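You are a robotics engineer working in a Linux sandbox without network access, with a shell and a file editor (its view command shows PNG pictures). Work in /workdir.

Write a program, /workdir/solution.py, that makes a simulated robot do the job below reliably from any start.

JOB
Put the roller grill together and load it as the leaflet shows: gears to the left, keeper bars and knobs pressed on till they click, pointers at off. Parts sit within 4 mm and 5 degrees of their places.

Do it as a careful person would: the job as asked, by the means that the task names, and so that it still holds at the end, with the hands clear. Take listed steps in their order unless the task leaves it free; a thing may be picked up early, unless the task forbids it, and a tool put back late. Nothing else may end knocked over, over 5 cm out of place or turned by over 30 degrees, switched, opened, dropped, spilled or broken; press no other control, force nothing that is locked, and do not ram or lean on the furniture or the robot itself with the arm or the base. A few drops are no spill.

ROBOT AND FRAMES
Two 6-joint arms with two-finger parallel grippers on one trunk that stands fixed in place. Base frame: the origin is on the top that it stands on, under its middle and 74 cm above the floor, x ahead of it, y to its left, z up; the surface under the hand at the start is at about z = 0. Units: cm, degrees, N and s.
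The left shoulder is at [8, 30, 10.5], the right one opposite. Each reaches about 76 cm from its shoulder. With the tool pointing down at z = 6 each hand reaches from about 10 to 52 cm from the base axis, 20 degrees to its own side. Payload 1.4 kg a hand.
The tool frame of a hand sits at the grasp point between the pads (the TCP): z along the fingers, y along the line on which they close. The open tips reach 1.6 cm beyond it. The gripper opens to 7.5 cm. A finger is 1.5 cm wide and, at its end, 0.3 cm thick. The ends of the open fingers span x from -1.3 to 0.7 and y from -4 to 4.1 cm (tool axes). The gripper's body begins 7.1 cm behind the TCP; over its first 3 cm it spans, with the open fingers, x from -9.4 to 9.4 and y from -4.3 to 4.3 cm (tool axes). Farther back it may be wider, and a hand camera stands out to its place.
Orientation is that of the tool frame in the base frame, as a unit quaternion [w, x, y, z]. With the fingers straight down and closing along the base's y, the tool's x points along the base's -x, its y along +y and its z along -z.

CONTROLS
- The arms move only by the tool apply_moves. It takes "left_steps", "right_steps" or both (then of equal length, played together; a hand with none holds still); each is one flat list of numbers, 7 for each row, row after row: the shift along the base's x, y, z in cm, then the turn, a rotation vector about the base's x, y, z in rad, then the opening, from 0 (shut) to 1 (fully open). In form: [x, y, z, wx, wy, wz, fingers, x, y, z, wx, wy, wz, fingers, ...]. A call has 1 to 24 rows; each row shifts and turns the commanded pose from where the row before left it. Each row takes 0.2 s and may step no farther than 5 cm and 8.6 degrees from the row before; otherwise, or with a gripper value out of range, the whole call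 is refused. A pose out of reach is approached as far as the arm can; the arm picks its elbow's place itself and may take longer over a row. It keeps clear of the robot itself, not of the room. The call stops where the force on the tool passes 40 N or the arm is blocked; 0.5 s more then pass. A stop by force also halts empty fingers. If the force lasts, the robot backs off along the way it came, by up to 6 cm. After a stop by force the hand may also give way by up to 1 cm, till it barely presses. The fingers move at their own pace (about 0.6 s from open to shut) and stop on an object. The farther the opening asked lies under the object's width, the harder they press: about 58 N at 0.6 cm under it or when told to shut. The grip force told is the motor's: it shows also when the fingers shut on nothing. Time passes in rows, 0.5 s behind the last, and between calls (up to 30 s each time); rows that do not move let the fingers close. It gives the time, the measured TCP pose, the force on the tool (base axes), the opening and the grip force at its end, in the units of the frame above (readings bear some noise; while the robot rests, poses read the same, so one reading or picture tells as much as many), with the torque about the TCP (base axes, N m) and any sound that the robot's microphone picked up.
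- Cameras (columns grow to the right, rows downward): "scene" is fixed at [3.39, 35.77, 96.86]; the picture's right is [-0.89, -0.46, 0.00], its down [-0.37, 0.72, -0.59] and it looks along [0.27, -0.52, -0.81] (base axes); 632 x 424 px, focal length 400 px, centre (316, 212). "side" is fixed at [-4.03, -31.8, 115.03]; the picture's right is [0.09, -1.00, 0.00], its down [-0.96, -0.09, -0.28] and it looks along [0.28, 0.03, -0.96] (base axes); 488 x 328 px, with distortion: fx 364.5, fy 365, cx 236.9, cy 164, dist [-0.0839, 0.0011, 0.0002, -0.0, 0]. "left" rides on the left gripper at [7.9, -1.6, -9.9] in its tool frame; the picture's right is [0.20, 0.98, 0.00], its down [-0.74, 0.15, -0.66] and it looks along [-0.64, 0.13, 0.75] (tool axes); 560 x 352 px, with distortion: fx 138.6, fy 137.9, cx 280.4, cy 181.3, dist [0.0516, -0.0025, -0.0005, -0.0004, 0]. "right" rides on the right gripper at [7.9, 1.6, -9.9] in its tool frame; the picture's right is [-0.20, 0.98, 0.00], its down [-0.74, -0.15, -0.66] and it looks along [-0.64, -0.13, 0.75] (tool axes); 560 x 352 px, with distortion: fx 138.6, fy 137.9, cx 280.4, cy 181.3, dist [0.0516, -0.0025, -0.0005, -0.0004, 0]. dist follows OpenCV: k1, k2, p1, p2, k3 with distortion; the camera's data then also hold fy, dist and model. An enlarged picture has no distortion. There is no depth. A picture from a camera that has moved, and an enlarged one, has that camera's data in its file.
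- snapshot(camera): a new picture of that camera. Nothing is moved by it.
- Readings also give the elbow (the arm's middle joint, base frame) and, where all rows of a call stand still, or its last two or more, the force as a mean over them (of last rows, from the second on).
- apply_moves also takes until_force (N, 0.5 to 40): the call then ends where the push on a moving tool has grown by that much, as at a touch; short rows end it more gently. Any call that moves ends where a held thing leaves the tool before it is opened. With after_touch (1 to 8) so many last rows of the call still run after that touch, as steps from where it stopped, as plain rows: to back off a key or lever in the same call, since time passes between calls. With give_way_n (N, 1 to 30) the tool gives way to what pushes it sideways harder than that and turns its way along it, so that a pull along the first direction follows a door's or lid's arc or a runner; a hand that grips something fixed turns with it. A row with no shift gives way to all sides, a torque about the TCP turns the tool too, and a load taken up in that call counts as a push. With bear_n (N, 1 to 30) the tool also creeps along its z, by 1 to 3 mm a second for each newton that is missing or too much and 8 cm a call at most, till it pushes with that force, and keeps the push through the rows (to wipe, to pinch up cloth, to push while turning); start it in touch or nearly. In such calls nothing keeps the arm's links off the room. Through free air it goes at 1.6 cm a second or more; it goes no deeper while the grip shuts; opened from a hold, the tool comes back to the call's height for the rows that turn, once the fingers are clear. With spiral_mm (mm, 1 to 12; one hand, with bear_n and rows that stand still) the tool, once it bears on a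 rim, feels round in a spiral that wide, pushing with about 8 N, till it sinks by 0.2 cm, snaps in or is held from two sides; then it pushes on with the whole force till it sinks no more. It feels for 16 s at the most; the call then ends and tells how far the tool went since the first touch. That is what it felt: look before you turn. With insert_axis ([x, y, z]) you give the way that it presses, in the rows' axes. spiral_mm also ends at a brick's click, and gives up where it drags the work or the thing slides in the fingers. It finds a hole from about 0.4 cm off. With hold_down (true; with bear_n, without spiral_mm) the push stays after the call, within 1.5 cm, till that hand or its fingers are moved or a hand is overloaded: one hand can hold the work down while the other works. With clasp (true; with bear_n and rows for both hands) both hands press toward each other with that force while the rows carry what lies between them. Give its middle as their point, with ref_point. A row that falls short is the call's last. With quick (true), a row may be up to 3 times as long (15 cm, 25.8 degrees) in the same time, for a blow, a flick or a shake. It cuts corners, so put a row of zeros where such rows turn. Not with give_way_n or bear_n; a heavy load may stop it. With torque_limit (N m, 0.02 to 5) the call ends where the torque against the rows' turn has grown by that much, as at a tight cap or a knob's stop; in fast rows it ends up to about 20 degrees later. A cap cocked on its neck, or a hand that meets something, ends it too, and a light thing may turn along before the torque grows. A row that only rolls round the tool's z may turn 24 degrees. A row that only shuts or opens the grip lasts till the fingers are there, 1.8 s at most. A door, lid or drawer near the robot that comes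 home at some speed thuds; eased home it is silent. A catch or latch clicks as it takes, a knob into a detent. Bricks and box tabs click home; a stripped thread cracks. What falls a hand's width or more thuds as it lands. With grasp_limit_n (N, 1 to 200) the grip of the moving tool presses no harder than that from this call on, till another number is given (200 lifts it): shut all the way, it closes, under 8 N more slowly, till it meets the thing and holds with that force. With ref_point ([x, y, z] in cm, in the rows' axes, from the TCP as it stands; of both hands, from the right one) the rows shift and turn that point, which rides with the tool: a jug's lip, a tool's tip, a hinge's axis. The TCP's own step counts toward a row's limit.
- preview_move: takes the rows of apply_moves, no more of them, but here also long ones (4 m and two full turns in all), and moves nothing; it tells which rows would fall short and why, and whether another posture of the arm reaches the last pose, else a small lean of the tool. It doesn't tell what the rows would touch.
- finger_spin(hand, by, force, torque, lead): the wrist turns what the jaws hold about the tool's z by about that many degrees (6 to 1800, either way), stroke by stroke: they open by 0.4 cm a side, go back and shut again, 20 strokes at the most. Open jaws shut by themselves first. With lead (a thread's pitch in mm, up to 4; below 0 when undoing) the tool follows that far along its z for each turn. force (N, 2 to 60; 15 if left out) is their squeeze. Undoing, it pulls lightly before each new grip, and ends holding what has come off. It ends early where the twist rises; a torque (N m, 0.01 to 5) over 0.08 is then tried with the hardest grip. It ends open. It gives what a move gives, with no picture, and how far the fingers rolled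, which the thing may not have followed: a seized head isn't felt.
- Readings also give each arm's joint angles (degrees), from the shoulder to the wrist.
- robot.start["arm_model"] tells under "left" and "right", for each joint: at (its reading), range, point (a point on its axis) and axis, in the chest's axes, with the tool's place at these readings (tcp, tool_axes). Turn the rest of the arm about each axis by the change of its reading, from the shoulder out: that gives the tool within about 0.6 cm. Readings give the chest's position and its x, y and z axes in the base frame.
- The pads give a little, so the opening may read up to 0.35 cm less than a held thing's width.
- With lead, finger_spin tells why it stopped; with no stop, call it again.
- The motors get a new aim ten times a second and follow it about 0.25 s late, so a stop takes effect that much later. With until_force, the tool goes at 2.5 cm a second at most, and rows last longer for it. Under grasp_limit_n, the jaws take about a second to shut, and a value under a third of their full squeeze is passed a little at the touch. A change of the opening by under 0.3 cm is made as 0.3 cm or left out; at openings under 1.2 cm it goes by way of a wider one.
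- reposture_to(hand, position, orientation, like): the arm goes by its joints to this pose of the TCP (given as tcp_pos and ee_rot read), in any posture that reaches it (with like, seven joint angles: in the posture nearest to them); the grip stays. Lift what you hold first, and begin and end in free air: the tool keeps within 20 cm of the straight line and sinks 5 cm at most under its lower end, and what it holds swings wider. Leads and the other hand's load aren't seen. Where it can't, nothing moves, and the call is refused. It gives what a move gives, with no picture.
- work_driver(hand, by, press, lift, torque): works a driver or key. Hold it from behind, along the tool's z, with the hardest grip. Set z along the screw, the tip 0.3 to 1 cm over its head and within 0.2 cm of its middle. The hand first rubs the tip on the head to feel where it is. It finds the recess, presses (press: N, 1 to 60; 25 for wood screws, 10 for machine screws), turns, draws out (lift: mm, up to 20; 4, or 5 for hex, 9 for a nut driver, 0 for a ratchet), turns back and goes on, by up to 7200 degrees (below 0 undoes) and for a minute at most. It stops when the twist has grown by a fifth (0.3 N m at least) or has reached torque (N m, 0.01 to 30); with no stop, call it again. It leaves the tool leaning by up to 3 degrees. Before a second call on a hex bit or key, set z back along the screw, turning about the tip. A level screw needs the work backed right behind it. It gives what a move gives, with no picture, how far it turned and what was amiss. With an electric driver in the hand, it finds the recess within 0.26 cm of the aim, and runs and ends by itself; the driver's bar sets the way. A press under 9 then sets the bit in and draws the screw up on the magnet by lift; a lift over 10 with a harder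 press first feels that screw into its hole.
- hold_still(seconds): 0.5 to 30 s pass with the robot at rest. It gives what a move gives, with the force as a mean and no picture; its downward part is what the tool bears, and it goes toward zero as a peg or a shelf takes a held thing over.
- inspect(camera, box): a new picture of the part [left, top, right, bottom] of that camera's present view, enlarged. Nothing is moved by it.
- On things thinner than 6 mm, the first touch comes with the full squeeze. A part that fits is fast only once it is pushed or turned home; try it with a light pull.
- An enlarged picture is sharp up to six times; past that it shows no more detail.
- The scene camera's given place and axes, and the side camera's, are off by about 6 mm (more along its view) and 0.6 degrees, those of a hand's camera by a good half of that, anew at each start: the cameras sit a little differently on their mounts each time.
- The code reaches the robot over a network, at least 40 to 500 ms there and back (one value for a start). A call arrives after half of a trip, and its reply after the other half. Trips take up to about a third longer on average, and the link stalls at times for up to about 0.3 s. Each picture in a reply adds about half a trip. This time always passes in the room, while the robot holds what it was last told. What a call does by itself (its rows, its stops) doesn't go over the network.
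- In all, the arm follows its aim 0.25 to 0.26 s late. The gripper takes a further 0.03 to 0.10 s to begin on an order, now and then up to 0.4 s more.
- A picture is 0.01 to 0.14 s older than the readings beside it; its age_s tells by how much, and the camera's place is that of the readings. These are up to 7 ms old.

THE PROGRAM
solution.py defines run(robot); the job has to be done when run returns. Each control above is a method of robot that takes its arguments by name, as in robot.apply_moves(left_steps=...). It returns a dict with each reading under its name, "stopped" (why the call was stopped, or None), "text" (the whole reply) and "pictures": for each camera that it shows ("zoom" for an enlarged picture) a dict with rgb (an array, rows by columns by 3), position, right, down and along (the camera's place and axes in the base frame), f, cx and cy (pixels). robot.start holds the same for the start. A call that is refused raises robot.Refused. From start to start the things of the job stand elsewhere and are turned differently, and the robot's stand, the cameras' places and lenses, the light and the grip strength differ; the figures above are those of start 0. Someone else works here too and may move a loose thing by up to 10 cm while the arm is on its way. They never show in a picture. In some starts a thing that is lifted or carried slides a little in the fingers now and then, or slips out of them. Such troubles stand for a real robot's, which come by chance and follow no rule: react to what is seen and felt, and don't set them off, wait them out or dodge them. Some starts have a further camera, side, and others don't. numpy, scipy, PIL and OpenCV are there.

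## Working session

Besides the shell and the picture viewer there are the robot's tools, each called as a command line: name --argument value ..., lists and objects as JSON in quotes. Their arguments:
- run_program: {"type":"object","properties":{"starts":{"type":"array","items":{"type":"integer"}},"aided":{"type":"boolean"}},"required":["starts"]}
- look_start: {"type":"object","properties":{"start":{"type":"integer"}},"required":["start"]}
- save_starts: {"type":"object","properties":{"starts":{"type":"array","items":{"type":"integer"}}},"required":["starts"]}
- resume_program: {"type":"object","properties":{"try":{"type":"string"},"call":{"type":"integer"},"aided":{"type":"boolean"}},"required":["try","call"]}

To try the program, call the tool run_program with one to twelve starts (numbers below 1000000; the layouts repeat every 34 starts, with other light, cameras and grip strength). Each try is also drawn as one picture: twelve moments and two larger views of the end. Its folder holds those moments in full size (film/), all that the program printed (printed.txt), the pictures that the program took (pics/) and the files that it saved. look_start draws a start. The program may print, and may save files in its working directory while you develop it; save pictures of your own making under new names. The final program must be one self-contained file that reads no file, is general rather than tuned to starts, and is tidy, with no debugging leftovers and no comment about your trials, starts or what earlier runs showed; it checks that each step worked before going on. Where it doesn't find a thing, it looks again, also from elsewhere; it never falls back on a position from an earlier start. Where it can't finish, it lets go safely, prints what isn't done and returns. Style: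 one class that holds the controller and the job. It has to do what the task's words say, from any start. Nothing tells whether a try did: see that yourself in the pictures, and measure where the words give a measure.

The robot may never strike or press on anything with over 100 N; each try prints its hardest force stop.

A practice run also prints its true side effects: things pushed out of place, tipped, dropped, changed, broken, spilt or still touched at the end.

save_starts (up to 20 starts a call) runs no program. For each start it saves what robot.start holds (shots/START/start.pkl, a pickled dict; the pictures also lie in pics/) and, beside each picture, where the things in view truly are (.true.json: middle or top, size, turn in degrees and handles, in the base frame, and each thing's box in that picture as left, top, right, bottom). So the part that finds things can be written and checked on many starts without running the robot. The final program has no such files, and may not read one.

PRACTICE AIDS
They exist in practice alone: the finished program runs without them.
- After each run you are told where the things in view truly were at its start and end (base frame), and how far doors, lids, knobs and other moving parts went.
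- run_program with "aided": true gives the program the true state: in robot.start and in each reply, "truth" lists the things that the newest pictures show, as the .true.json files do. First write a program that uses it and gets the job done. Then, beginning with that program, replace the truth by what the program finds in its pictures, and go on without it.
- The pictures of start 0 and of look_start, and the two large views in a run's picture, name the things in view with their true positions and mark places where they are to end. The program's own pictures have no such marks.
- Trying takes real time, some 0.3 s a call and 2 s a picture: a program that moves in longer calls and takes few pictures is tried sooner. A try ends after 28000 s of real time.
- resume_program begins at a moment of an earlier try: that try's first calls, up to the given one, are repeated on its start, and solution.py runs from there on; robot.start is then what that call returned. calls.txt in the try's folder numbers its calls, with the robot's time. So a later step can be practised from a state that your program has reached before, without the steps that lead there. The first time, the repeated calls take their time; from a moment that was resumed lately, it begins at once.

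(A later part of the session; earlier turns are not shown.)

```bash
cd /workdir && ls && wc -l src/*.py *.py
```

```text
__pycache__
cal1.pkl
cal9.pkl
dev.py
e1.py
e2.py
e3.py
e4.py
ed.py
explib.py
gp.pkl
kin.py
leaf.pkl
lg.py
load.py
m.png
m2.png
mk.sh
mkexp.sh
mock.py
montage.py
old
pfit.py
pics
plot.py
runs
shots
solution.py
src
start0
sv.py
t1.py
t10.py
t11.py
t12.py
t13.py
t14.py
t15.py
t16.py
t17.py
t2.py
t3.py
t4.py
t5.py
t6.py
t7.py
t8.py
t9.py
truth.py
vis0.py
x1.py
x2.py
x3.py
x4.py
x5.py
x6.py
   158 src/a_head.py
   156 src/b_shapes.py
   112 src/c_vision.py
    98 src/d_arm.py
   177 src/e_move.py
   127 src/f_see.py
    78 src/g_plan.py
   127 src/h_job.py
    57 dev.py
    13 e1.py
    54 e2.py
    17 e3.py
    20 e4.py
     5 ed.py
    38 explib.py
    56 kin.py
     4 lg.py
    19 load.py
    40 mock.py
    14 montage.py
    42 pfit.py
    17 plot.py
  1132 solution.py
    10 sv.py
    18 t1.py
    14 t10.py
    11 t11.py
    15 t12.py
    19 t13.py
    15 t14.py
    26 t15.py
     8 t16.py
    11 t17.py
    50 t2.py
    33 t3.py
    11 t4.py
    28 t5.py
    30 t6.py
    16 t7.py
    20 t8.py
    16 t9.py
     9 truth.py
    80 vis0.py
    30 x1.py
    19 x2.py
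    42 x3.py
    18 x4.py
    22 x5.py
    14 x6.py
  3146 total
```

```bash
cd /workdir && cat src/a_head.py src/b_shapes.py src/c_vision.py
```

```text
"""Puts the roller grill together and loads it: pan, rollers, keeper bars, knobs, bratwursts.

Lengths are in cm, angles in radians, and poses are 4 x 4 matrices (or stacks of them).
The grill's frame has x to its right, y to its back and z up, with the origin under its middle.
"""
import itertools
from types import SimpleNamespace as Record

import cv2
import numpy as np
from scipy import ndimage
from scipy.spatial import ConvexHull
from scipy.spatial.transform import Rotation

# ---------------------------------------------------------------- geometry

X, Y, Z = np.eye(3)
DEGREE = np.pi / 180


def length(vectors):
    return np.linalg.norm(vectors, axis=-1)


def unit(vectors):
    return vectors / np.maximum(length(vectors), 1e-9)[..., None]


def turn(vectors):
    """The rotation matrices of rotation vectors."""
    vectors = np.asarray(vectors, float)
    share = length(vectors)[..., None, None] / np.pi
    cross = vectors[..., [[0, 2, 1], [2, 0, 0], [1, 0, 0]]] * [[0, -1, 1], [1, 0, -1], [-1, 1, 0]]
    return np.eye(3) + np.sinc(share) * cross + np.sinc(share / 2) ** 2 / 2 * (cross @ cross)


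def frame(positions, matrices):
    result = np.zeros(np.broadcast_shapes(np.shape(positions)[:-1], np.shape(matrices)[:-2]) + (4, 4))
    result[..., :3, :3], result[..., :3, 3], result[..., 3, 3] = matrices, positions, 1
    return result


def pose(positions=(0, 0, 0), vectors=(0, 0, 0)):
    return frame(positions, turn(vectors))


def spins(axis, angles):
    return pose(vectors=np.multiply.outer(angles, axis))


def inverse(poses):
    return frame(-(poses[..., None, :3, 3] @ poses[..., :3, :3])[..., 0, :], np.swapaxes(poses[..., :3, :3], -1, -2))


def carry(poses, points):
    moved = np.atleast_2d(points) @ np.swapaxes(poses[..., :3, :3], -1, -2) + poses[..., None, :3, 3]
    return moved if np.ndim(points) > 1 else moved[..., 0, :]


def twist(poses):
    """Position and rotation vector of poses, as six numbers each."""
    return np.concatenate([poses[..., :3, 3], Rotation.from_matrix(poses[..., :3, :3]).as_rotvec()], axis=-1)


def untwist(numbers):
    return pose(numbers[..., :3], numbers[..., 3:])


def heading(poses):
    return np.arctan2(poses[..., 1, 0], poses[..., 0, 0])


def box(xs, ys, zs):
    return np.array(list(itertools.product(xs, ys, zs)), float)


def lathe(profile, axis=2, at=(0, 0, 0), sides=24):
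    """Points of a body of revolution; the profile lists (place along the axis, radius)."""
    angles = (np.arange(sides) + 0.5) * 2 * np.pi / sides
    points = [(radius * np.cos(a), radius * np.sin(a), along) for along, radius in profile for a in angles]
    return np.roll(points, axis + 1, axis=1) + at


def rounded(xs, ys, zs, radius):
    """Points of a box with rounded edges."""
    ball = unit(np.array([d for d in itertools.product((-1, -0.41, 0, 0.41, 1), repeat=3) if max(map(abs, d)) == 1]))
    corners = box(*[(low + radius, high - radius) for low, high in (xs, ys, zs)])
    return (corners[:, None] + radius * ball).reshape(-1, 3)


def make_shape(solids, spacing=0.3):
    """A union of convex solids, each given as (points, tone): its faces and samples along its edges.

    The tone says how the solid's colour differs from what lies around it.
    """
    planes, rows, balls = [], [], []
    for points, tone in solids:
        hull = ConvexHull(points)
        planes.append(np.unique(hull.equations.round(4), axis=0))
        middle = (points.min(0) + points.max(0)) / 2
        balls.append(np.r_[middle, length(points - middle).max()])
        for face, corner in itertools.product(range(len(hull.simplices)), range(3)):
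            other = hull.neighbors[face, corner]
            first, second = hull.equations[[face, other], :3]
            if other < face or first @ second > 0.9995:
                continue
            a, b = points[np.delete(hull.simplices[face], corner)]
            count = int(length(b - a) / spacing) + 1
            rows += [np.hstack([a + (b - a) * (k + 0.5) / count, (b - a) / count, first, second, tone]) for k in range(count)]
    points, steps, first, second, tones = np.split(np.array(rows), 5, axis=1)
    return Record(planes=planes, balls=np.array(balls), points=points, steps=steps, first=first, second=second, tones=tones,
                  corners=box(*zip(points.min(0), points.max(0))))


def hidden(shape, eye, points, grow=-0.03):
    """Which points the shape hides from the eye; all in the shape's frame."""
    rays = points - eye
    centres = shape.balls[:, :3] - eye
    along = np.clip(unit(rays) @ centres.T, 0, length(rays)[:, None])
    passes = length(centres) ** 2 - 2 * along * (unit(rays) @ centres.T) + along ** 2 < (shape.balls[:, 3] + max(grow, 0)) ** 2
    result = np.zeros(len(points), bool)
    for index in np.flatnonzero(passes.any(0)):
        planes, near = shape.planes[index], np.flatnonzero(passes[:, index] & ~result)
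        outside = planes[:, :3] @ eye + planes[:, 3] - grow
        slope = rays[near] @ planes[:, :3].T
        crossing = -outside / np.where(np.abs(slope) < 1e-9, 1e-9, slope)
        enters = np.where(slope <= -1e-9, crossing, 0).max(1, initial=0)
        leaves = np.where(slope > -1e-9, crossing, 1).min(1, initial=1)
        result[near] = enters < leaves
    return result


def block(xs, ys, zs, radius=0.0):
    """A box with a rounded skin of this thickness, as an obstacle: its middle, half sizes and skin."""
    return np.r_[np.mean([xs, ys, zs], axis=1), np.ptp([xs, ys, zs], axis=1) / 2, radius]


def around(blocks):
    """The smallest block that holds all of these."""
    middles, halves = np.array(blocks)[:, :3], np.array(blocks)[:, 3:6] + np.array(blocks)[:, 6:]
    return block(*zip((middles - halves).min(0), (middles + halves).max(0)))


def distance(points, blocks):
    """How far points lie outside the nearest of these blocks; negative inside."""
    result = np.inf
    for item in blocks:
        a, b, c = (np.abs(points[..., k] - item[k]) - item[3 + k] for k in range(3))
        outside = np.sqrt(np.maximum(a, 0) ** 2 + np.maximum(b, 0) ** 2 + np.maximum(c, 0) ** 2)
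        result = np.minimum(result, outside + np.minimum(np.maximum(np.maximum(a, b), c), 0) - item[6])
    return result


def beads(points, radius=0.0):
    """Balls of one radius at these points, which stand for a moving body in clearance checks."""
    return np.c_[points, np.full(len(points), radius)]


# ---------------------------------------------------------------- the things of the job

BRIGHT, DARK, REDDISH, ANY = (0.58, 0.58, 0.58), (-0.58, -0.58, -0.58), (0.9, -0.45, -0.45), (0, 0, 0)
FLOOR, WALL_TOP, PANEL_TOP, SLOT_FLOOR, PITCH, BAY_MIDDLE = 1.2, 10.0, 10.05, 7.36, 3.6, 3.8
WALLS = (-6.5, 14.1)
FULL_WIDTH = 7.5
SHAFTS = ((-11.0, 5.4), (-11.0, -4.2))


def grill_solids():
    solids = [(box((-14.8, 14.8), (-10.5, 10.5), (0.55, FLOOR)), ANY),
              (rounded((-14.8, -7.2), (-10.5, 10.5), (FLOOR, PANEL_TOP), 0.45), REDDISH),
              (box((-5.8, 13.4), (9.85, 10.5), (FLOOR, 4.95)), ANY)]
    for middle in WALLS:
        xs = (middle - 0.69, middle + 0.69)
        solids.append((box(xs, (-10.5, 10.5), (FLOOR, SLOT_FLOOR)), ANY))
        for k in range(-3, 3):
            foot = np.clip((k * PITCH + 0.45, (k + 1) * PITCH - 0.45), -10.3, 10.3)
            outer = np.abs(foot) > 10
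            foot = np.where(outer, np.sign(foot) * 10.5, foot)
            top = np.where(outer, foot, foot + (0.28, -0.28))
            solids.append((np.vstack([box(xs, foot, (SLOT_FLOOR, WALL_TOP - 0.38)), box(xs, top, (WALL_TOP,))]), ANY))
        solids += [(lathe([(WALL_TOP, 0.3), (10.67, 0.3), (10.92, 0.18)], at=(middle, y, 0), sides=16), ANY) for y in (-9.3, 9.3)]
    for x, y in SHAFTS:
        solids.append((lathe([(PANEL_TOP, 0.28), (11.08, 0.28)], at=(x, y, 0), sides=16), np.negative(REDDISH)))
        tick = box((1.88, 2.37), (-0.06, 0.06), (-0.001, 0.001))
        solids += [(carry(pose((x, y, PANEL_TOP), -Z * (k + 2) * np.pi / 4), tick), (0, 0.7, 0.7)) for k in range(7)]
    return solids


def pan_solids():
    corner = lathe([(-1.2, 0.5), (-1.08, 0.73), (-0.8, 0.9), (0.78, 0.9)])
    body = (box((-8.27, 8.27), (-7.7, 9.5), [0])[:, None] + corner).reshape(-1, 3)
    return [(body, ANY), (rounded((-2.2, 2.2), (-10.4, -8.6), (-1.15, 1.22), 0.3), DARK)]


def roller_solids():
    return [(lathe([(-8.6, 1.31), (9.15, 1.31), (9.3, 1.16)], 0), ANY), (lathe([(-9.3, 1.52), (-8.6, 1.52)], 0), DARK),
            (lathe([(-10.8, 0.34), (-9.3, 0.34)], 0, sides=16), ANY), (lathe([(9.3, 0.34), (10.8, 0.34)], 0, sides=16), ANY)]


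def keeper_solids():
    holes = [lathe([(z - 0.001, 0.44), (z + 0.001, 0.44)], at=(0, y, 0), sides=16) for y in (-9.3, 9.3) for z in (-0.69, 0.69)]
    return [(points, DARK) for points in [box((-0.8, 0.8), (-10.5, 10.5), (-0.69, 0.69))] + holes]


def knob_solids():
    return [(lathe([(-1, 1.57), (0, 1.57), (0.78, 1.53), (0.92, 1.47), (0.98, 1.33)]), DARK),
            (box((-0.125, 0.125), (-1.36, -0.17), (0.98, 0.99)), BRIGHT),
            (box((-0.125, 0.125), (-1.62, -1.4), (-0.84, 0.76)), BRIGHT)]


def bratwurst_solids():
    caps = [(end * (5.6 + 1.1 * np.sin(a)), 1.07 * np.cos(a)) for end in (-1, 1) for a in np.radians([0, 20, 40, 60, 80])]
    return [(lathe(caps, 0), REDDISH)]


def leaflet_solids():
    return [(carry(spins(X, -30 * DEGREE), box((-21.2, 21.2), (0, 0.1), (0, 30))), BRIGHT)]


def finger_solids(width):
    """The two blades of a gripper that is open by this width, in its tool frame."""
    tip = box((-0.8, 0.7), (0.03, 0.28), (1.45,))
    neck = box((-2.4, 0.7), (0.04, 0.54), (-0.6,))
    root = box((-6.5, 0.7), (0.36, 2.46), (-5.35,))
    return [((np.vstack(piece) + Y * width / 2) * (1, side, 1), DARK) for side in (-1, 1) for piece in ((tip, neck), (neck, root))]


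def gripper_solids(width):
    body = [box((-9.4, 0.8), (-width / 2 - 2.7, width / 2 + 2.7), (-7.3, -5.35)), box((-9.4, 0.4), (-5.2, 5.2), (-10, -7.3)),
            lathe([(-22, 3), (-10, 3)], at=(-4.4, 0, 0), sides=8)]
    return finger_solids(width) + [(points, DARK) for points in body]


def along(axis, half, count):
    return np.linspace(-half, half, count)[:, None] * axis


def make_grasps(yaws, pitches, offsets, sink, centre=(0, 0, 0)):
    """Tool poses in a thing's frame, and what each costs.

    The fingers close along y turned by a yaw and lean about that line by a pitch. Their tips reach sink below
    the centre. The offsets, each with its cost, move the grasp towards the hand camera's side.
    """
    poses, costs = [], []
    for yaw, pitch, (offset, cost) in itertools.product(np.radians(yaws), np.radians(pitches), offsets):
        tips = carry(spins(Y, np.pi - pitch), [(-0.8, 0, 1.5), (0.7, 0, 1.5), (-0.05, 0, 1.5)])
        shift = (-offset - tips[2, 0] / 2, 0, -sink - tips[:, 2].min())
        poses.append(pose(centre, yaw * Z) @ pose(shift, (np.pi - pitch) * Y))
        costs.append(cost + (pitch / 0.7) ** 2)
    return Record(poses=np.array(poses), costs=np.array(costs))


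def make_kind(name, solids, spacing, blocks, **more):
    usual = dict(round=False, flips=spins(Z, [0]), squeeze=200, play=1.0, drop=0.0, clicks=[])
    return Record(name=name, shape=make_shape(solids, spacing), blocks=blocks, **{**usual, **more})


PITCHES = (-30, -20, -10, 0, 8, 16, 24, 32, 39, 45)
GRILL = make_kind(
    "grill", grill_solids(), 0.4,
    [block((-14.8, 14.8), (-10.5, 10.5), (0, FLOOR)), block((-14.8, -5.8), (-10.5, 10.5), (0, WALL_TOP)),
     block((13.4, 14.8), (-10.5, 10.5), (0, WALL_TOP)), block((-5.8, 13.4), (9.85, 10.5), (0, 5)),
     *[block((x, x), (y, y), (WALL_TOP, 10.8), 0.3) for x, y in (*SHAFTS, *itertools.product(WALLS, (-9.3, 9.3)))]])
LEAFLET = make_kind(
    "leaflet", leaflet_solids(), 1.0,
    [block((-21.2, 21.2), (y, 18), (0, (y + 1.5) * 1.73)) for y in np.arange(0, 15, 1.5)])
PAN = make_kind(
    "drip pan", pan_solids(), 0.4,
    [block((-9.15, 9.15), (-6, 10.4), (-1.2, 0.8)), block((-9.15, 9.15), (-8.6, -6), (-1.2, -1.1))],
    balls=beads(np.vstack([box(np.linspace(-8.2, 8.2, 5), np.linspace(-7.6, 9.4, 5), [-0.2]), [(0, -9.5, 0)]]), 0.95),
    grasps=make_grasps((0, 180), (-10, -5, 0, 5, 10, 20, 30, 40), [(0, 0), (1.2, 0.2), (-1.2, 0.2)], 0.6, (0, -9.43, 0)),
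    width=1.93, play=1.6, height=1.2, entry=8.8, seats=pose([(BAY_MIDDLE, -0.9, FLOOR + 1.2)]))
ROLLER = make_kind(
    "roller", roller_solids(), 0.3,
    [block((-8.2, 8.4), (0, 0), (0, 0), 1.31)],
    balls=np.vstack([beads(along(X, 7.9, 9), 1.31), beads(along(X, 10.5, 2), 0.35)]),
    grasps=make_grasps((0, 180), PITCHES, [(2, 0), (3.5, 0.6), (0, 1.5)], 0.85),
    width=2.62, play=0.6, height=1.4, entry=3.85, round=True, seats=pose([(BAY_MIDDLE, k * PITCH, 7.7) for k in (2, 1, 0, -1, -2)]))
KEEPER = make_kind(
    "keeper bar", keeper_solids(), 0.3,
    [block((-0.8, 0.8), (-10.5, 10.5), (-0.7, 0.7))],
    balls=beads(along(Y, 9.9, 13), 0.7),
    grasps=make_grasps((90, -90), PITCHES, [(2, 0), (4, 0.8), (0, 1.5)], 0.35),
    width=1.6, height=0.7, entry=0.95, flips=spins(Z, [0, np.pi]), clicks=[(0, -8, 0.7), (0, 8, 0.7)],
    seats=pose([(x, 0, WALL_TOP + 0.7) for x in WALLS]))
KNOB = make_kind(
    "knob", knob_solids(), 0.15,
    [block((0, 0), (0, 0), (-0.6, -0.4), 1.57)],
    balls=beads(box((-0.4, 0.4), (-0.4, 0.4), [0]), 1.0),
    grasps=make_grasps(range(0, 360, 15), PITCHES[2:], [(0, 0)], 0.5),
    width=3.14, height=1.0, entry=1.1, clicks=[(0, 0, 1)], seats=pose([(x, y, PANEL_TOP + 1) for x, y in SHAFTS]))
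BRATWURST = make_kind(
    "bratwurst", bratwurst_solids(), 0.3,
    [block((-5.6, 5.6), (0, 0), (0, 0), 1.1)],
    balls=beads(along(X, 5.6, 7), 1.1),
    grasps=make_grasps((0, 180), PITCHES, [(0, 0), (1.5, 0.8), (3, 4)], 0.55),
    width=2.2, play=0.8, height=1.1, entry=0.5, drop=0.4, round=True, squeeze=4, flips=spins(Z, [0, np.pi]),
    seats=pose([(BAY_MIDDLE, k * PITCH, 9.3) for k in (1.5, 0.5, -0.5, -1.5)]))
PARTS = [PAN, ROLLER, KEEPER, KNOB, BRATWURST]
FINGERS = make_shape(finger_solids(FULL_WIDTH))
ROOM = [block((75, 99), (-200, 200), (0, 200)), block((-3, -3), (0, 0), (0, 60), 6)]


def levelled(kind, place):
    """The pose with a round thing's idle turn about its own axis taken out."""
    side = unit(np.cross(Z, place[:3, 0]))
    return frame(place[:3, 3], np.c_[place[:3, 0], side, np.cross(place[:3, 0], side)]) if kind.round else place


def alike(kind):
    """The turns that leave a thing looking the same."""
    return (kind.flips[:, None] @ spins(X, np.radians(range(-60, 61, 10) if kind.round else [0]))).reshape(-1, 4, 4)


# ---------------------------------------------------------------- fitting shapes to pictures


def camera_pose(picture):
    axes = np.transpose([picture["right"], picture["down"], picture["along"]])
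    return frame(picture["position"], Rotation.from_matrix(axes).as_matrix())


def make_view(picture, eye):
    """An undistorted picture that was taken from the pose eye."""
    return Record(eye=eye, f=picture["f"], centre=np.array([picture["cx"], picture["cy"]]) - 0.5,
                  colours=picture["rgb"].astype(np.float32) + 25, screens=[])


def project(view, points):
    """The pixels of points in the camera's frame."""
    return view.centre + view.f * points[..., :2] / np.maximum(points[..., 2:], 1e-3)


def sample(image, pixels):
    pixels = pixels.astype(np.float32)
    return cv2.remap(image, pixels[..., 0], pixels[..., 1], cv2.INTER_LINEAR, borderMode=cv2.BORDER_REPLICATE)


def spread(shift, tilt, rise=None, swing=None):
    """The covariance of a pose with these standard deviations; along and about z they may differ."""
    return np.diag([shift, shift, shift if rise is None else rise, tilt, tilt, tilt if swing is None else swing]) ** 2


def spread_from(source, doubt):
    """The covariance that a doubt about the frame source amounts to in its parent frame."""
    lever = np.cross(np.eye(3), source[:3, 3]) @ source[:3, :3]
    passing = np.block([[source[:3, :3], lever], [np.zeros((3, 3)), source[:3, :3]]])
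    return passing @ doubt @ passing.T


def in_sight(view, points, screens):
    """Which of these points lie in the picture and behind none of the screens (shape, pose, growth)."""
    local = carry(inverse(view.eye), points)
    pixels = project(view, local)
    result = (local[:, 2] > 1.5) & (pixels > 3).all(1) & (pixels < np.subtract(view.colours.shape[1::-1], 4)).all(1)
    for shape, place, grow in screens:
        back = inverse(place)
        result[result] = ~hidden(shape, carry(back, view.eye[:3, 3]), carry(back, points[result]), grow)
    return result


def outline(view, shape, place, screens, most):
    """Up to so many of the shape's edge samples that show in the view, with the share of them that does."""
    rays = carry(inverse(place), view.eye[:3, 3]) - shape.points
    first, second = (rays * shape.first).sum(1) > 0, (rays * shape.second).sum(1) > 0
    rim = first != second
    chosen = np.flatnonzero(rim | (first & second & ((shape.first * shape.second).sum(1) < 0.75)))
    stride = len(chosen) // most + 1
    chosen = chosen[::stride]
    chosen = chosen[~hidden(shape, carry(inverse(place), view.eye[:3, 3]), shape.points[chosen])]
    shown = in_sight(view, carry(place, shape.points[chosen]), screens)
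    chosen = chosen[shown]
    return Record(points=shape.points[chosen], steps=shape.steps[chosen] * stride, share=shown.sum() / max(len(shown), 1),
                  outward=shape.first[chosen] + shape.second[chosen], tones=shape.tones[chosen] * rim[chosen, None])


def find_edges(view, line, place, blur):
    """The picture's edges across each sample of an outline, and how a small move of the shape shifts the samples."""
    local = inverse(view.eye) @ place
    points = carry(local, line.points)
    pixels = project(view, points)
    along = 10 * (project(view, carry(local, line.points + line.steps / 10)) - pixels)
    across = unit(along) @ [[0, 1], [-1, 0]]
    across[((project(view, carry(local, line.points + line.outward / 50)) - pixels) * across).sum(1) < 0] *= -1
    stride = max(1, blur / 3)
    offsets = stride * np.arange(-int(3 * blur / stride) - 3, int(3 * blur / stride) + 4)
    image = cv2.GaussianBlur(view.colours, (0, 0), 0.7 * stride)
    aside = unit(along) * np.clip(length(along) / 3, 0.5, 2.5)[:, None]
    profiles = sum(sample(image, (pixels + k * aside)[:, None] + across[:, None] * offsets[:, None]) for k in (-1, 0, 1))
    change = (profiles[:, :-2] - profiles[:, 2:]) / ndimage.uniform_filter1d(profiles.mean(2), 7, axis=1)[:, 1:-1, None]
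    strength = np.where(line.tones.any(1)[:, None], np.maximum((change * line.tones[:, None]).sum(2), 0), length(change))
    before, here, after = strength[:, :-2], strength[:, 1:-1], strength[:, 2:]
    peaks = (here > before) & (here >= after)
    pull = (view.f / points[:, 2:] * np.c_[across, -(across * points[:, :2]).sum(1) / points[:, 2]]) @ local[:3, :3]
    return Record(offsets=offsets[2:-2] + peaks * stride / 2 * (before - after) / np.minimum(before - 2 * here + after, -1e-9),
                  weights=peaks * here ** 2 / (here ** 2 + 0.08 ** 2) * (0.3 + 0.7 * here / (here.max(1, keepdims=True) + 1e-9)),
                  sizes=np.minimum(length(along) / 4 / stride, 1), slopes=np.c_[pull, np.cross(line.points, pull)])


def fit(view, shape, guess, doubt, screens=(), start=None):
    """Moves a shape from a guessed pose, which has this covariance, until its outline lies on the picture's edges.

    The score is the share of the visible outline that has found an edge.
    """
    place, prior = guess if start is None else start, np.linalg.inv(doubt)
    lever = length(shape.corners).max() / 2
    slack = np.sqrt(np.diag(doubt)[:3].max() + lever ** 2 * np.diag(doubt)[3:].max())
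    blur = np.clip(view.f * slack / length(guess[:3, 3] - view.eye[:3, 3]), 2, 20)
    blurs = np.geomspace(blur, 1, int(2 * np.log(blur)) + 2)
    for count, blur in enumerate(blurs):
        if count == 0 or count == len(blurs) - 2:
            line = outline(view, shape, place, [*view.screens, *screens], 400 if blur > 2 else 1500)
        if len(line.points) < 10:
            return Record(pose=guess, doubt=doubt, score=0.0, share=0.0)
        edges = find_edges(view, line, place, blur)
        strayed, step = twist(inverse(guess) @ place), np.zeros(6)
        for _ in range(6):
            near = edges.weights * np.exp(-0.5 * ((edges.offsets - (edges.slopes @ step)[:, None]) / blur) ** 2)
            found = near.sum(1) / (near.sum(1) + 0.15)
            trusted = edges.slopes.T * found * edges.sizes / (2 * blur) ** 2
            knowledge = trusted @ edges.slopes + prior
            step = np.linalg.solve(knowledge, trusted @ ((near * edges.offsets).sum(1) / (near.sum(1) + 1e-9)) - prior @ strayed)
        place = place @ untwist(step)
    return Record(pose=place, doubt=np.linalg.inv(knowledge), score=np.average(found, weights=edges.sizes), share=line.share)
```

```bash
cd /workdir && cat src/d_arm.py src/e_move.py
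```

```text
# ---------------------------------------------------------------- the arms

JOINTS = [0, 1, 3, 4, 5, 6]
STRAIGHT_AHEAD = np.array([0, 0, 90, 0, 90, 0]) * DEGREE
FRICTION = np.array([0.45, 1.3, 1.0, 1.2, 1.2, 0.9]) * DEGREE
STIFFNESS = np.array([80, 80, 80, 10, 10, 10])
FINGER_BEADS = 48
ARM_DOUBT = spread(0.07, 0.003)
VIEW_DOUBT = spread(0.2, 0.006)
GRIP_DOUBT = np.diag([0.4, 0.12, 0.3, 0.015, 0.05, 0.02]) ** 2


def make_arm(start, name):
    """An arm's model, with its angles counted from the posture that holds the hand straight ahead."""
    model = start["arm_model"][name]
    chest = frame(start["chest position"], np.transpose(start["chest axes"]))
    tool = chest @ frame(model["tcp"], Rotation.from_matrix(np.transpose(model["tool_axes"])).as_matrix())
    arm = Record(name=name, points=carry(chest, model["point"])[JOINTS], offsets=np.zeros(6), shift=np.zeros(3),
                 axes=unit(np.array(model["axis"])[JOINTS] @ chest[:3, :3].T))
    moves = links(arm, STRAIGHT_AHEAD - np.radians(model["at"])[JOINTS])
    arm.points = np.array([carry(move, point) for move, point in zip(moves, arm.points)])
    arm.signs = np.sign([(move[:3, :3] @ axis).sum() for move, axis in zip(moves, arm.axes)])
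    arm.axes = np.array([Z, Y, Y, Y, Z, X])
    arm.tool = moves[5] @ tool
    arm.wrist = np.r_[arm.points[4, :2], arm.points[5, 2]]
    arm.limits = np.sort((np.radians(model["range"])[JOINTS] - STRAIGHT_AHEAD[:, None]) * arm.signs[:, None]).T
    arm.limits[0, 2] = -62 * DEGREE
    arm.mount = arm.given_mount = inverse(tool) @ camera_pose(start["pictures"][name])
    arm.lags = np.array([-FRICTION, FRICTION])
    arm.opening, arm.load = FULL_WIDTH, None
    return arm


def links(arm, angles):
    """How each of the six links has moved at these joint angles."""
    turns = turn(angles[..., None] * arm.axes)
    hinges = frame(arm.points - (turns @ arm.points[..., None])[..., 0], turns)
    hinges[..., 0, :3, 3] += arm.shift
    return list(itertools.accumulate(np.moveaxis(hinges, -3, 0), np.matmul))


def tool_at(arm, angles):
    return links(arm, angles)[5] @ arm.tool


def angles_for(arm, tools):
    """The joint angles for tool poses, and how far they keep from the joints' ends (negative: out of reach)."""
    moves = tools @ inverse(arm.tool)
    wrist = carry(moves, arm.wrist) - arm.points[0] - arm.shift
    swing = np.arctan2(wrist[..., 1], wrist[..., 0])
    rest = turn(-swing[..., None] * Z) @ moves[..., :3, :3]
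    pitch = np.arctan2(-rest[..., 2, 0], rest[..., 0, 0])
    shoulder, upper, fore, hand = np.diff(np.vstack([arm.points[:4], arm.wrist]), axis=0) @ (1, 0, -1j)
    span = length(wrist[..., :2]) - 1j * wrist[..., 2] - shoulder - hand * np.exp(1j * pitch)
    cosine = (abs(span) ** 2 - abs(upper) ** 2 - abs(fore) ** 2) / (2 * abs(upper * fore))
    elbow = np.arccos(np.clip(cosine, -1, 1)) - np.angle(fore / upper)
    lean = np.angle(span / (upper + fore * np.exp(1j * elbow)))
    angles = np.stack([swing, lean, elbow, pitch - lean - elbow, np.arcsin(np.clip(rest[..., 1, 0], -1, 1)),
                       np.arctan2(-rest[..., 1, 2], rest[..., 1, 1])], axis=-1)
    return angles, room(arm, angles)


def room(arm, angles):
    readings = angles - arm.offsets
    return np.minimum(readings - arm.limits[0], arm.limits[1] - readings).min(-1)


def hand_beads(arm, width):
    """The fingers, the gripper's body and its camera as balls in the tool frame."""
    levels = [(1.45, -0.8, 0.28, 3), (0.8, -1.3, 0.36, 3), (0.1, -1.85, 0.45, 3), (-0.6, -2.4, 0.54, 3),
              (-1.7, -3.35, 1.0, 4), (-2.9, -4.4, 1.47, 4), (-4.1, -5.4, 1.95, 4)]
    blade = np.vstack([box(np.linspace(back, 0.7, count), [width / 2 + thick], [z]) for z, back, thick, count in levels])
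    body = [box(np.linspace(-8.2, -0.4, 4), np.linspace(-half, half, 4), [z]) for half, z in ((width / 2 + 1.5, -6.5), (4, -8.6))]
    camera = carry(arm.mount, -1.8 * Z)
    return np.vstack([beads(blade), beads(blade * (1, -1, 1)), beads(np.vstack(body), 1.3), beads([camera], 2.6),
                      beads(np.linspace(camera, (-4.4, 0, -13), 5)[1:-1], 1.2), beads([(-4.4, 0, -13)], 3.6)])


def link_beads(arm, moves):
    """Upper arm, forearm and wrist as balls, for links that have moved like this."""
    upper, fore = np.linspace(*arm.points[1:3], 6)[1:], np.linspace(*arm.points[2:4], 6)[1:]
    return np.concatenate([carry(moves[1], upper), carry(moves[2], fore), carry(moves[3], [arm.wrist, arm.wrist + 6.5 * Z])], axis=-2), 4.5


def arm_blocks(arm):
    """An arm as an obstacle: its foot, its upper arm and the rest, each as (link, blocks)."""
    foot, shoulder, elbow, wrist = arm.points[:4]
    return [(0, [block(*np.transpose([foot - 6 * Z, foot + 4 * Z]), 5.9)]), (1, [block(*np.transpose([shoulder, elbow]), 5.3)]),
            (2, [block(*np.transpose([elbow, wrist]), 4.5)]),
            (5, [block(*np.transpose([arm.wrist + (0, -5, -12), arm.wrist + (17, 5, 4)]), 2)])]


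def eased(rows):
    """Shares of a way that begin and end gently, where the longest step is about 1 / rows of it."""
    count = int(1.5 * rows) + 2
    return (1 - np.cos(np.arange(1, count + 1) * np.pi / count)) / 2


# ---------------------------------------------------------------- the controller and the job


Stuck = TimeoutError
LIFT = 3.5
RELAY_COST = 5


class GrillBuilder:
    """Moves the arms, keeps track of what the hand cameras have seen, and does the job."""

    def __init__(self, robot):
        self.robot = robot
        self.random = np.random.default_rng(0)
        self.arms = [make_arm(robot.start, name) for name in ("left", "right")]
        self.things = []
        self.clutter = [block((2, 10), (y - 10, y + 10), (0, 2)) for y in (-30, 30)]
        self.unseen = [block((17, 75), (-200, 200), (0, 11.5)), block((47, 75), (-200, 200), (0, 18)), block((55, 75), (-200, 200), (0, 28))]
        self.note(robot.start)
        for arm in self.arms:
            arm.aim = arm.angles.copy()

    # ------------------------------------------------------------ moving

    def note(self, reply):
        self.reply = reply
        for arm in self.arms:
            arm.readings = arm.signs * (np.radians(reply[f"{arm.name}_joint angles"])[JOINTS] - STRAIGHT_AHEAD)
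            arm.angles = arm.readings + arm.offsets
            arm.hand = tool_at(arm, arm.angles)
            arm.width = reply[f"{arm.name}_width"]
            if arm.load:
                arm.load.pose = arm.hand @ arm.load.grip

    def send(self, arm, aims, **options):
        """Commands these joint readings one after the other; false if the robot stopped on the way."""
        rows = []
        for aim in aims:
            first, last = tool_at(arm, np.array([arm.aim, aim]))
            count = int(max(length(last[:3, 3] - first[:3, 3]) / 4.5, length(twist(inverse(first) @ last)[3:]) / 0.14)) + 1
            tools = tool_at(arm, np.linspace(arm.aim, aim, count + 1))
            rows += list(np.c_[np.diff(tools[:, :3, 3], axis=0), twist(tools[1:] @ inverse(tools[:-1]))[:, 3:]])
            arm.aim = aim
        steps = np.c_[rows, np.full(len(rows), arm.opening / FULL_WIDTH)]
        for part in np.array_split(steps, (len(steps) + 23) // 24):
            self.note(self.robot.apply_moves(**{f"{arm.name}_steps": part.ravel().tolist()}, **options))
            if self.reply["stopped"]:
                arm.aim = arm.readings
                return False
        return True

    def drive(self, arm, path):
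        """Leads the joints through these angles, aiming past each by the lag that its friction causes."""
        aims, reached, ways = [arm.aim], arm.angles, np.zeros(6)
        for angles in path:
            moving = np.abs(angles - reached) > 0.07 * DEGREE
            ways = np.where(moving, np.sign(angles - reached), ways)
            reached = np.where(moving, angles, reached)
            aims.append(np.where(moving, angles - arm.offsets + np.where(ways > 0, arm.lags[1], arm.lags[0]), aims[-1]))
        if not self.send(arm, aims[1:]):
            return False
        for lags, way in zip(arm.lags, (-1, 1)):
            seen = way * np.clip(way * (arm.aim - arm.readings), -0.5 * FRICTION, 3 * FRICTION)
            lags += 0.8 * (ways == way) * (seen - lags)
        return True

    def miss(self, arm, angles):
        """How far the hand is from where these angles would put it."""
        error = twist(inverse(arm.hand) @ tool_at(arm, angles))
        return length(error * (1, 1, 1, 8, 8, 8))

    def settle(self, arm, angles, tolerance, tries=5):
        for _ in range(tries):
            if self.miss(arm, angles) < tolerance or not self.drive(arm, [angles]):
                break
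        return self.miss(arm, angles) < 2 * tolerance

    def slide(self, arm, tool, pace=1.0):
        """Moves the hand straight to a pose, by at most pace cm in a row; false if it is out of reach."""
        way = twist(inverse(arm.hand) @ tool)
        shares = eased(length(way * (1, 1, 1, 15, 15, 15)) / pace)
        path, spare = angles_for(arm, arm.hand @ untwist(shares[:, None] * way))
        return spare.min() > -2 * DEGREE and self.drive(arm, path)

    def steer(self, arm, grip, goal, tolerance, tries=4):
        """Brings a frame that rides with the hand to an upright pose, and tells by how much it misses.

        Small misses are made up by shoulder and wrist alone, which place the hand more finely than the other joints.
        """
        def misses(angles):
            return twist(inverse(goal) @ tool_at(arm, angles) @ grip) * (1, 1, 0.4, 3, 3, 10)

        fine = np.eye(6)[[1, 3, 4, 5]]
        for _ in range(tries):
            miss = misses(arm.angles)
            if length(miss) < tolerance:
                break
            slopes = (misses(arm.angles + 1e-4 * fine) - miss) / 1e-4
            angles = arm.angles - np.linalg.lstsq(slopes.T, miss, rcond=None)[0] @ fine
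            if length(misses(angles)) < 0.7 * tolerance and np.abs(angles - arm.angles).max() < 3 * DEGREE and room(arm, angles) > 0:
                moved = self.drive(arm, np.linspace(arm.angles, angles, 3)[1:])
            else:
                moved = self.slide(arm, goal @ inverse(grip), 0.7)
            if not moved:
                break
        return length(misses(arm.angles))

    def bear(self, arm, point, force):
        """Pushes straight down through a point with about this force, by the give of the joints."""
        rise = carry(tool_at(arm, arm.angles + 1e-4 * np.eye(6)) @ inverse(arm.hand), point)[:, 2] - point[2]
        torques = -force * rise / 1e-4 / 100
        aim = arm.readings + torques / STIFFNESS + FRICTION * np.tanh(torques / STIFFNESS / FRICTION)
        return self.send(arm, np.linspace(arm.aim, aim, 6)[1:])

    def set_fingers(self, arm, opening, force=200):
        arm.opening = np.clip(opening, 0, FULL_WIDTH)
        self.send(arm, [arm.aim], grasp_limit_n=force)

    def clearance(self, arm, angles, opening, load=None, grip=None, ignored=()):
        """For stacked joint angles: where the beads of hand, load and arm are, and how far from any obstacle."""
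        balls = hand_beads(arm, opening)
        if load:
            balls = np.vstack([balls, np.c_[carry(grip, load.kind.balls[:, :3]), load.kind.balls[:, 3]]])
        moves, as_read = links(arm, angles), links(arm, angles - arm.offsets)
        points, radii = carry(moves[5] @ arm.tool, balls[:, :3]), balls[:, 3]
        own = np.min([distance(carry(inverse(as_read[link]) @ as_read[5] @ arm.tool, balls[:, :3]), blocks)
                      for link, blocks in arm_blocks(arm)[:2]], axis=0)
        limbs, radius = link_beads(arm, moves)
        points = np.concatenate([points, limbs], axis=-2)
        gaps = points[..., 2].copy()
        gaps[..., :len(radii)] = np.minimum(gaps[..., :len(radii)], own)
        other = self.arms[arm is self.arms[0]]
        obstacles = [(np.eye(4), ROOM + self.unseen)]
        obstacles += [(links(other, other.angles)[link], blocks) for link, blocks in arm_blocks(other)]
        obstacles += [(thing.pose, thing.kind.blocks) for thing in self.things if not any(thing is item for item in (load, *ignored))]
        for place, blocks in obstacles:
            local = carry(inverse(place), points.reshape(-1, 3)).reshape(points.shape)
            near = distance(local, [around(blocks)]) < 8
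            gaps[near] = np.minimum(gaps[near], distance(local[near], blocks))
        return points, gaps - np.r_[radii, np.full(limbs.shape[-2], radius)]

    def route(self, arm, goal, margin):
        """A curve of joint angles to the goal that keeps off all obstacles, or None."""
        shares = np.r_[0, eased(22)]
        weights = np.c_[(1 - shares) ** 3, 3 * shares * (1 - shares) ** 2, 3 * shares ** 2 * (1 - shares), shares ** 3]
        for scatter in (0, 0.1, 0.2, 0.3, 0.3, 0.45, 0.45, 0.6, 0.6, 0.9, 0.9, 1.2, 1.2):
            knots = np.tile(np.linspace(arm.angles, goal, 4), (20 if scatter else 1, 1, 1))
            knots[:, 1:3] += scatter * self.random.normal((0, -0.7, -0.2, 0.3, 0, 0), (0.4, 0.6, 0.6, 0.7, 0.4, 0.6), (len(knots), 2, 6))
            knots[:, 1:3] = np.clip(knots[:, 1:3], *(arm.limits + arm.offsets))
            curves = weights @ knots
            points, gaps = self.clearance(arm, curves, arm.opening, arm.load, arm.load and arm.load.grip)
            leaving, nearing = (gaps[:, [end]] - 0.3 + 0.25 * length(points - points[:, [end]]) for end in (0, -1))
            clear = (gaps > np.minimum(margin, np.minimum(leaving, nearing))).all((1, 2))
            if clear.any():
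                return min(zip(length(np.diff(points, axis=1)).sum((1, 2))[clear], curves[clear]), key=lambda item: item[0])[1]
        return None

    def travel(self, arm, goal, margin=2.5):
        """Takes the arm to these joint angles by a free way; false if there is none or it is stopped."""
        curve = self.route(arm, goal, margin)
        if curve is None:
            return False
        tools = tool_at(arm, curve)
        steps = twist(inverse(tools[:-1]) @ tools[1:])
        rows = np.r_[0, np.cumsum(np.maximum(length(steps[:, :3]) / 4, length(steps[:, 3:]) / 0.125) + 1e-6)]
        legs = int(rows[-1] / 14) + 1
        for leg in range(legs):
            marks = (leg + eased(rows[-1] / legs)) * rows[-1] / legs
            if not self.drive(arm, np.transpose([np.interp(marks, rows, angles) for angles in curve.T])):
                return False
        return self.settle(arm, goal, 0.8, 2)

    def park(self, arm):
        """Folds an arm up, turned away from the other one."""
        angles = np.array([np.sign(arm.points[0, 1]) * 35, -15, 5, 65, 0, 0]) * DEGREE
        return self.miss(arm, angles) < 4 or self.travel(arm, angles)
```

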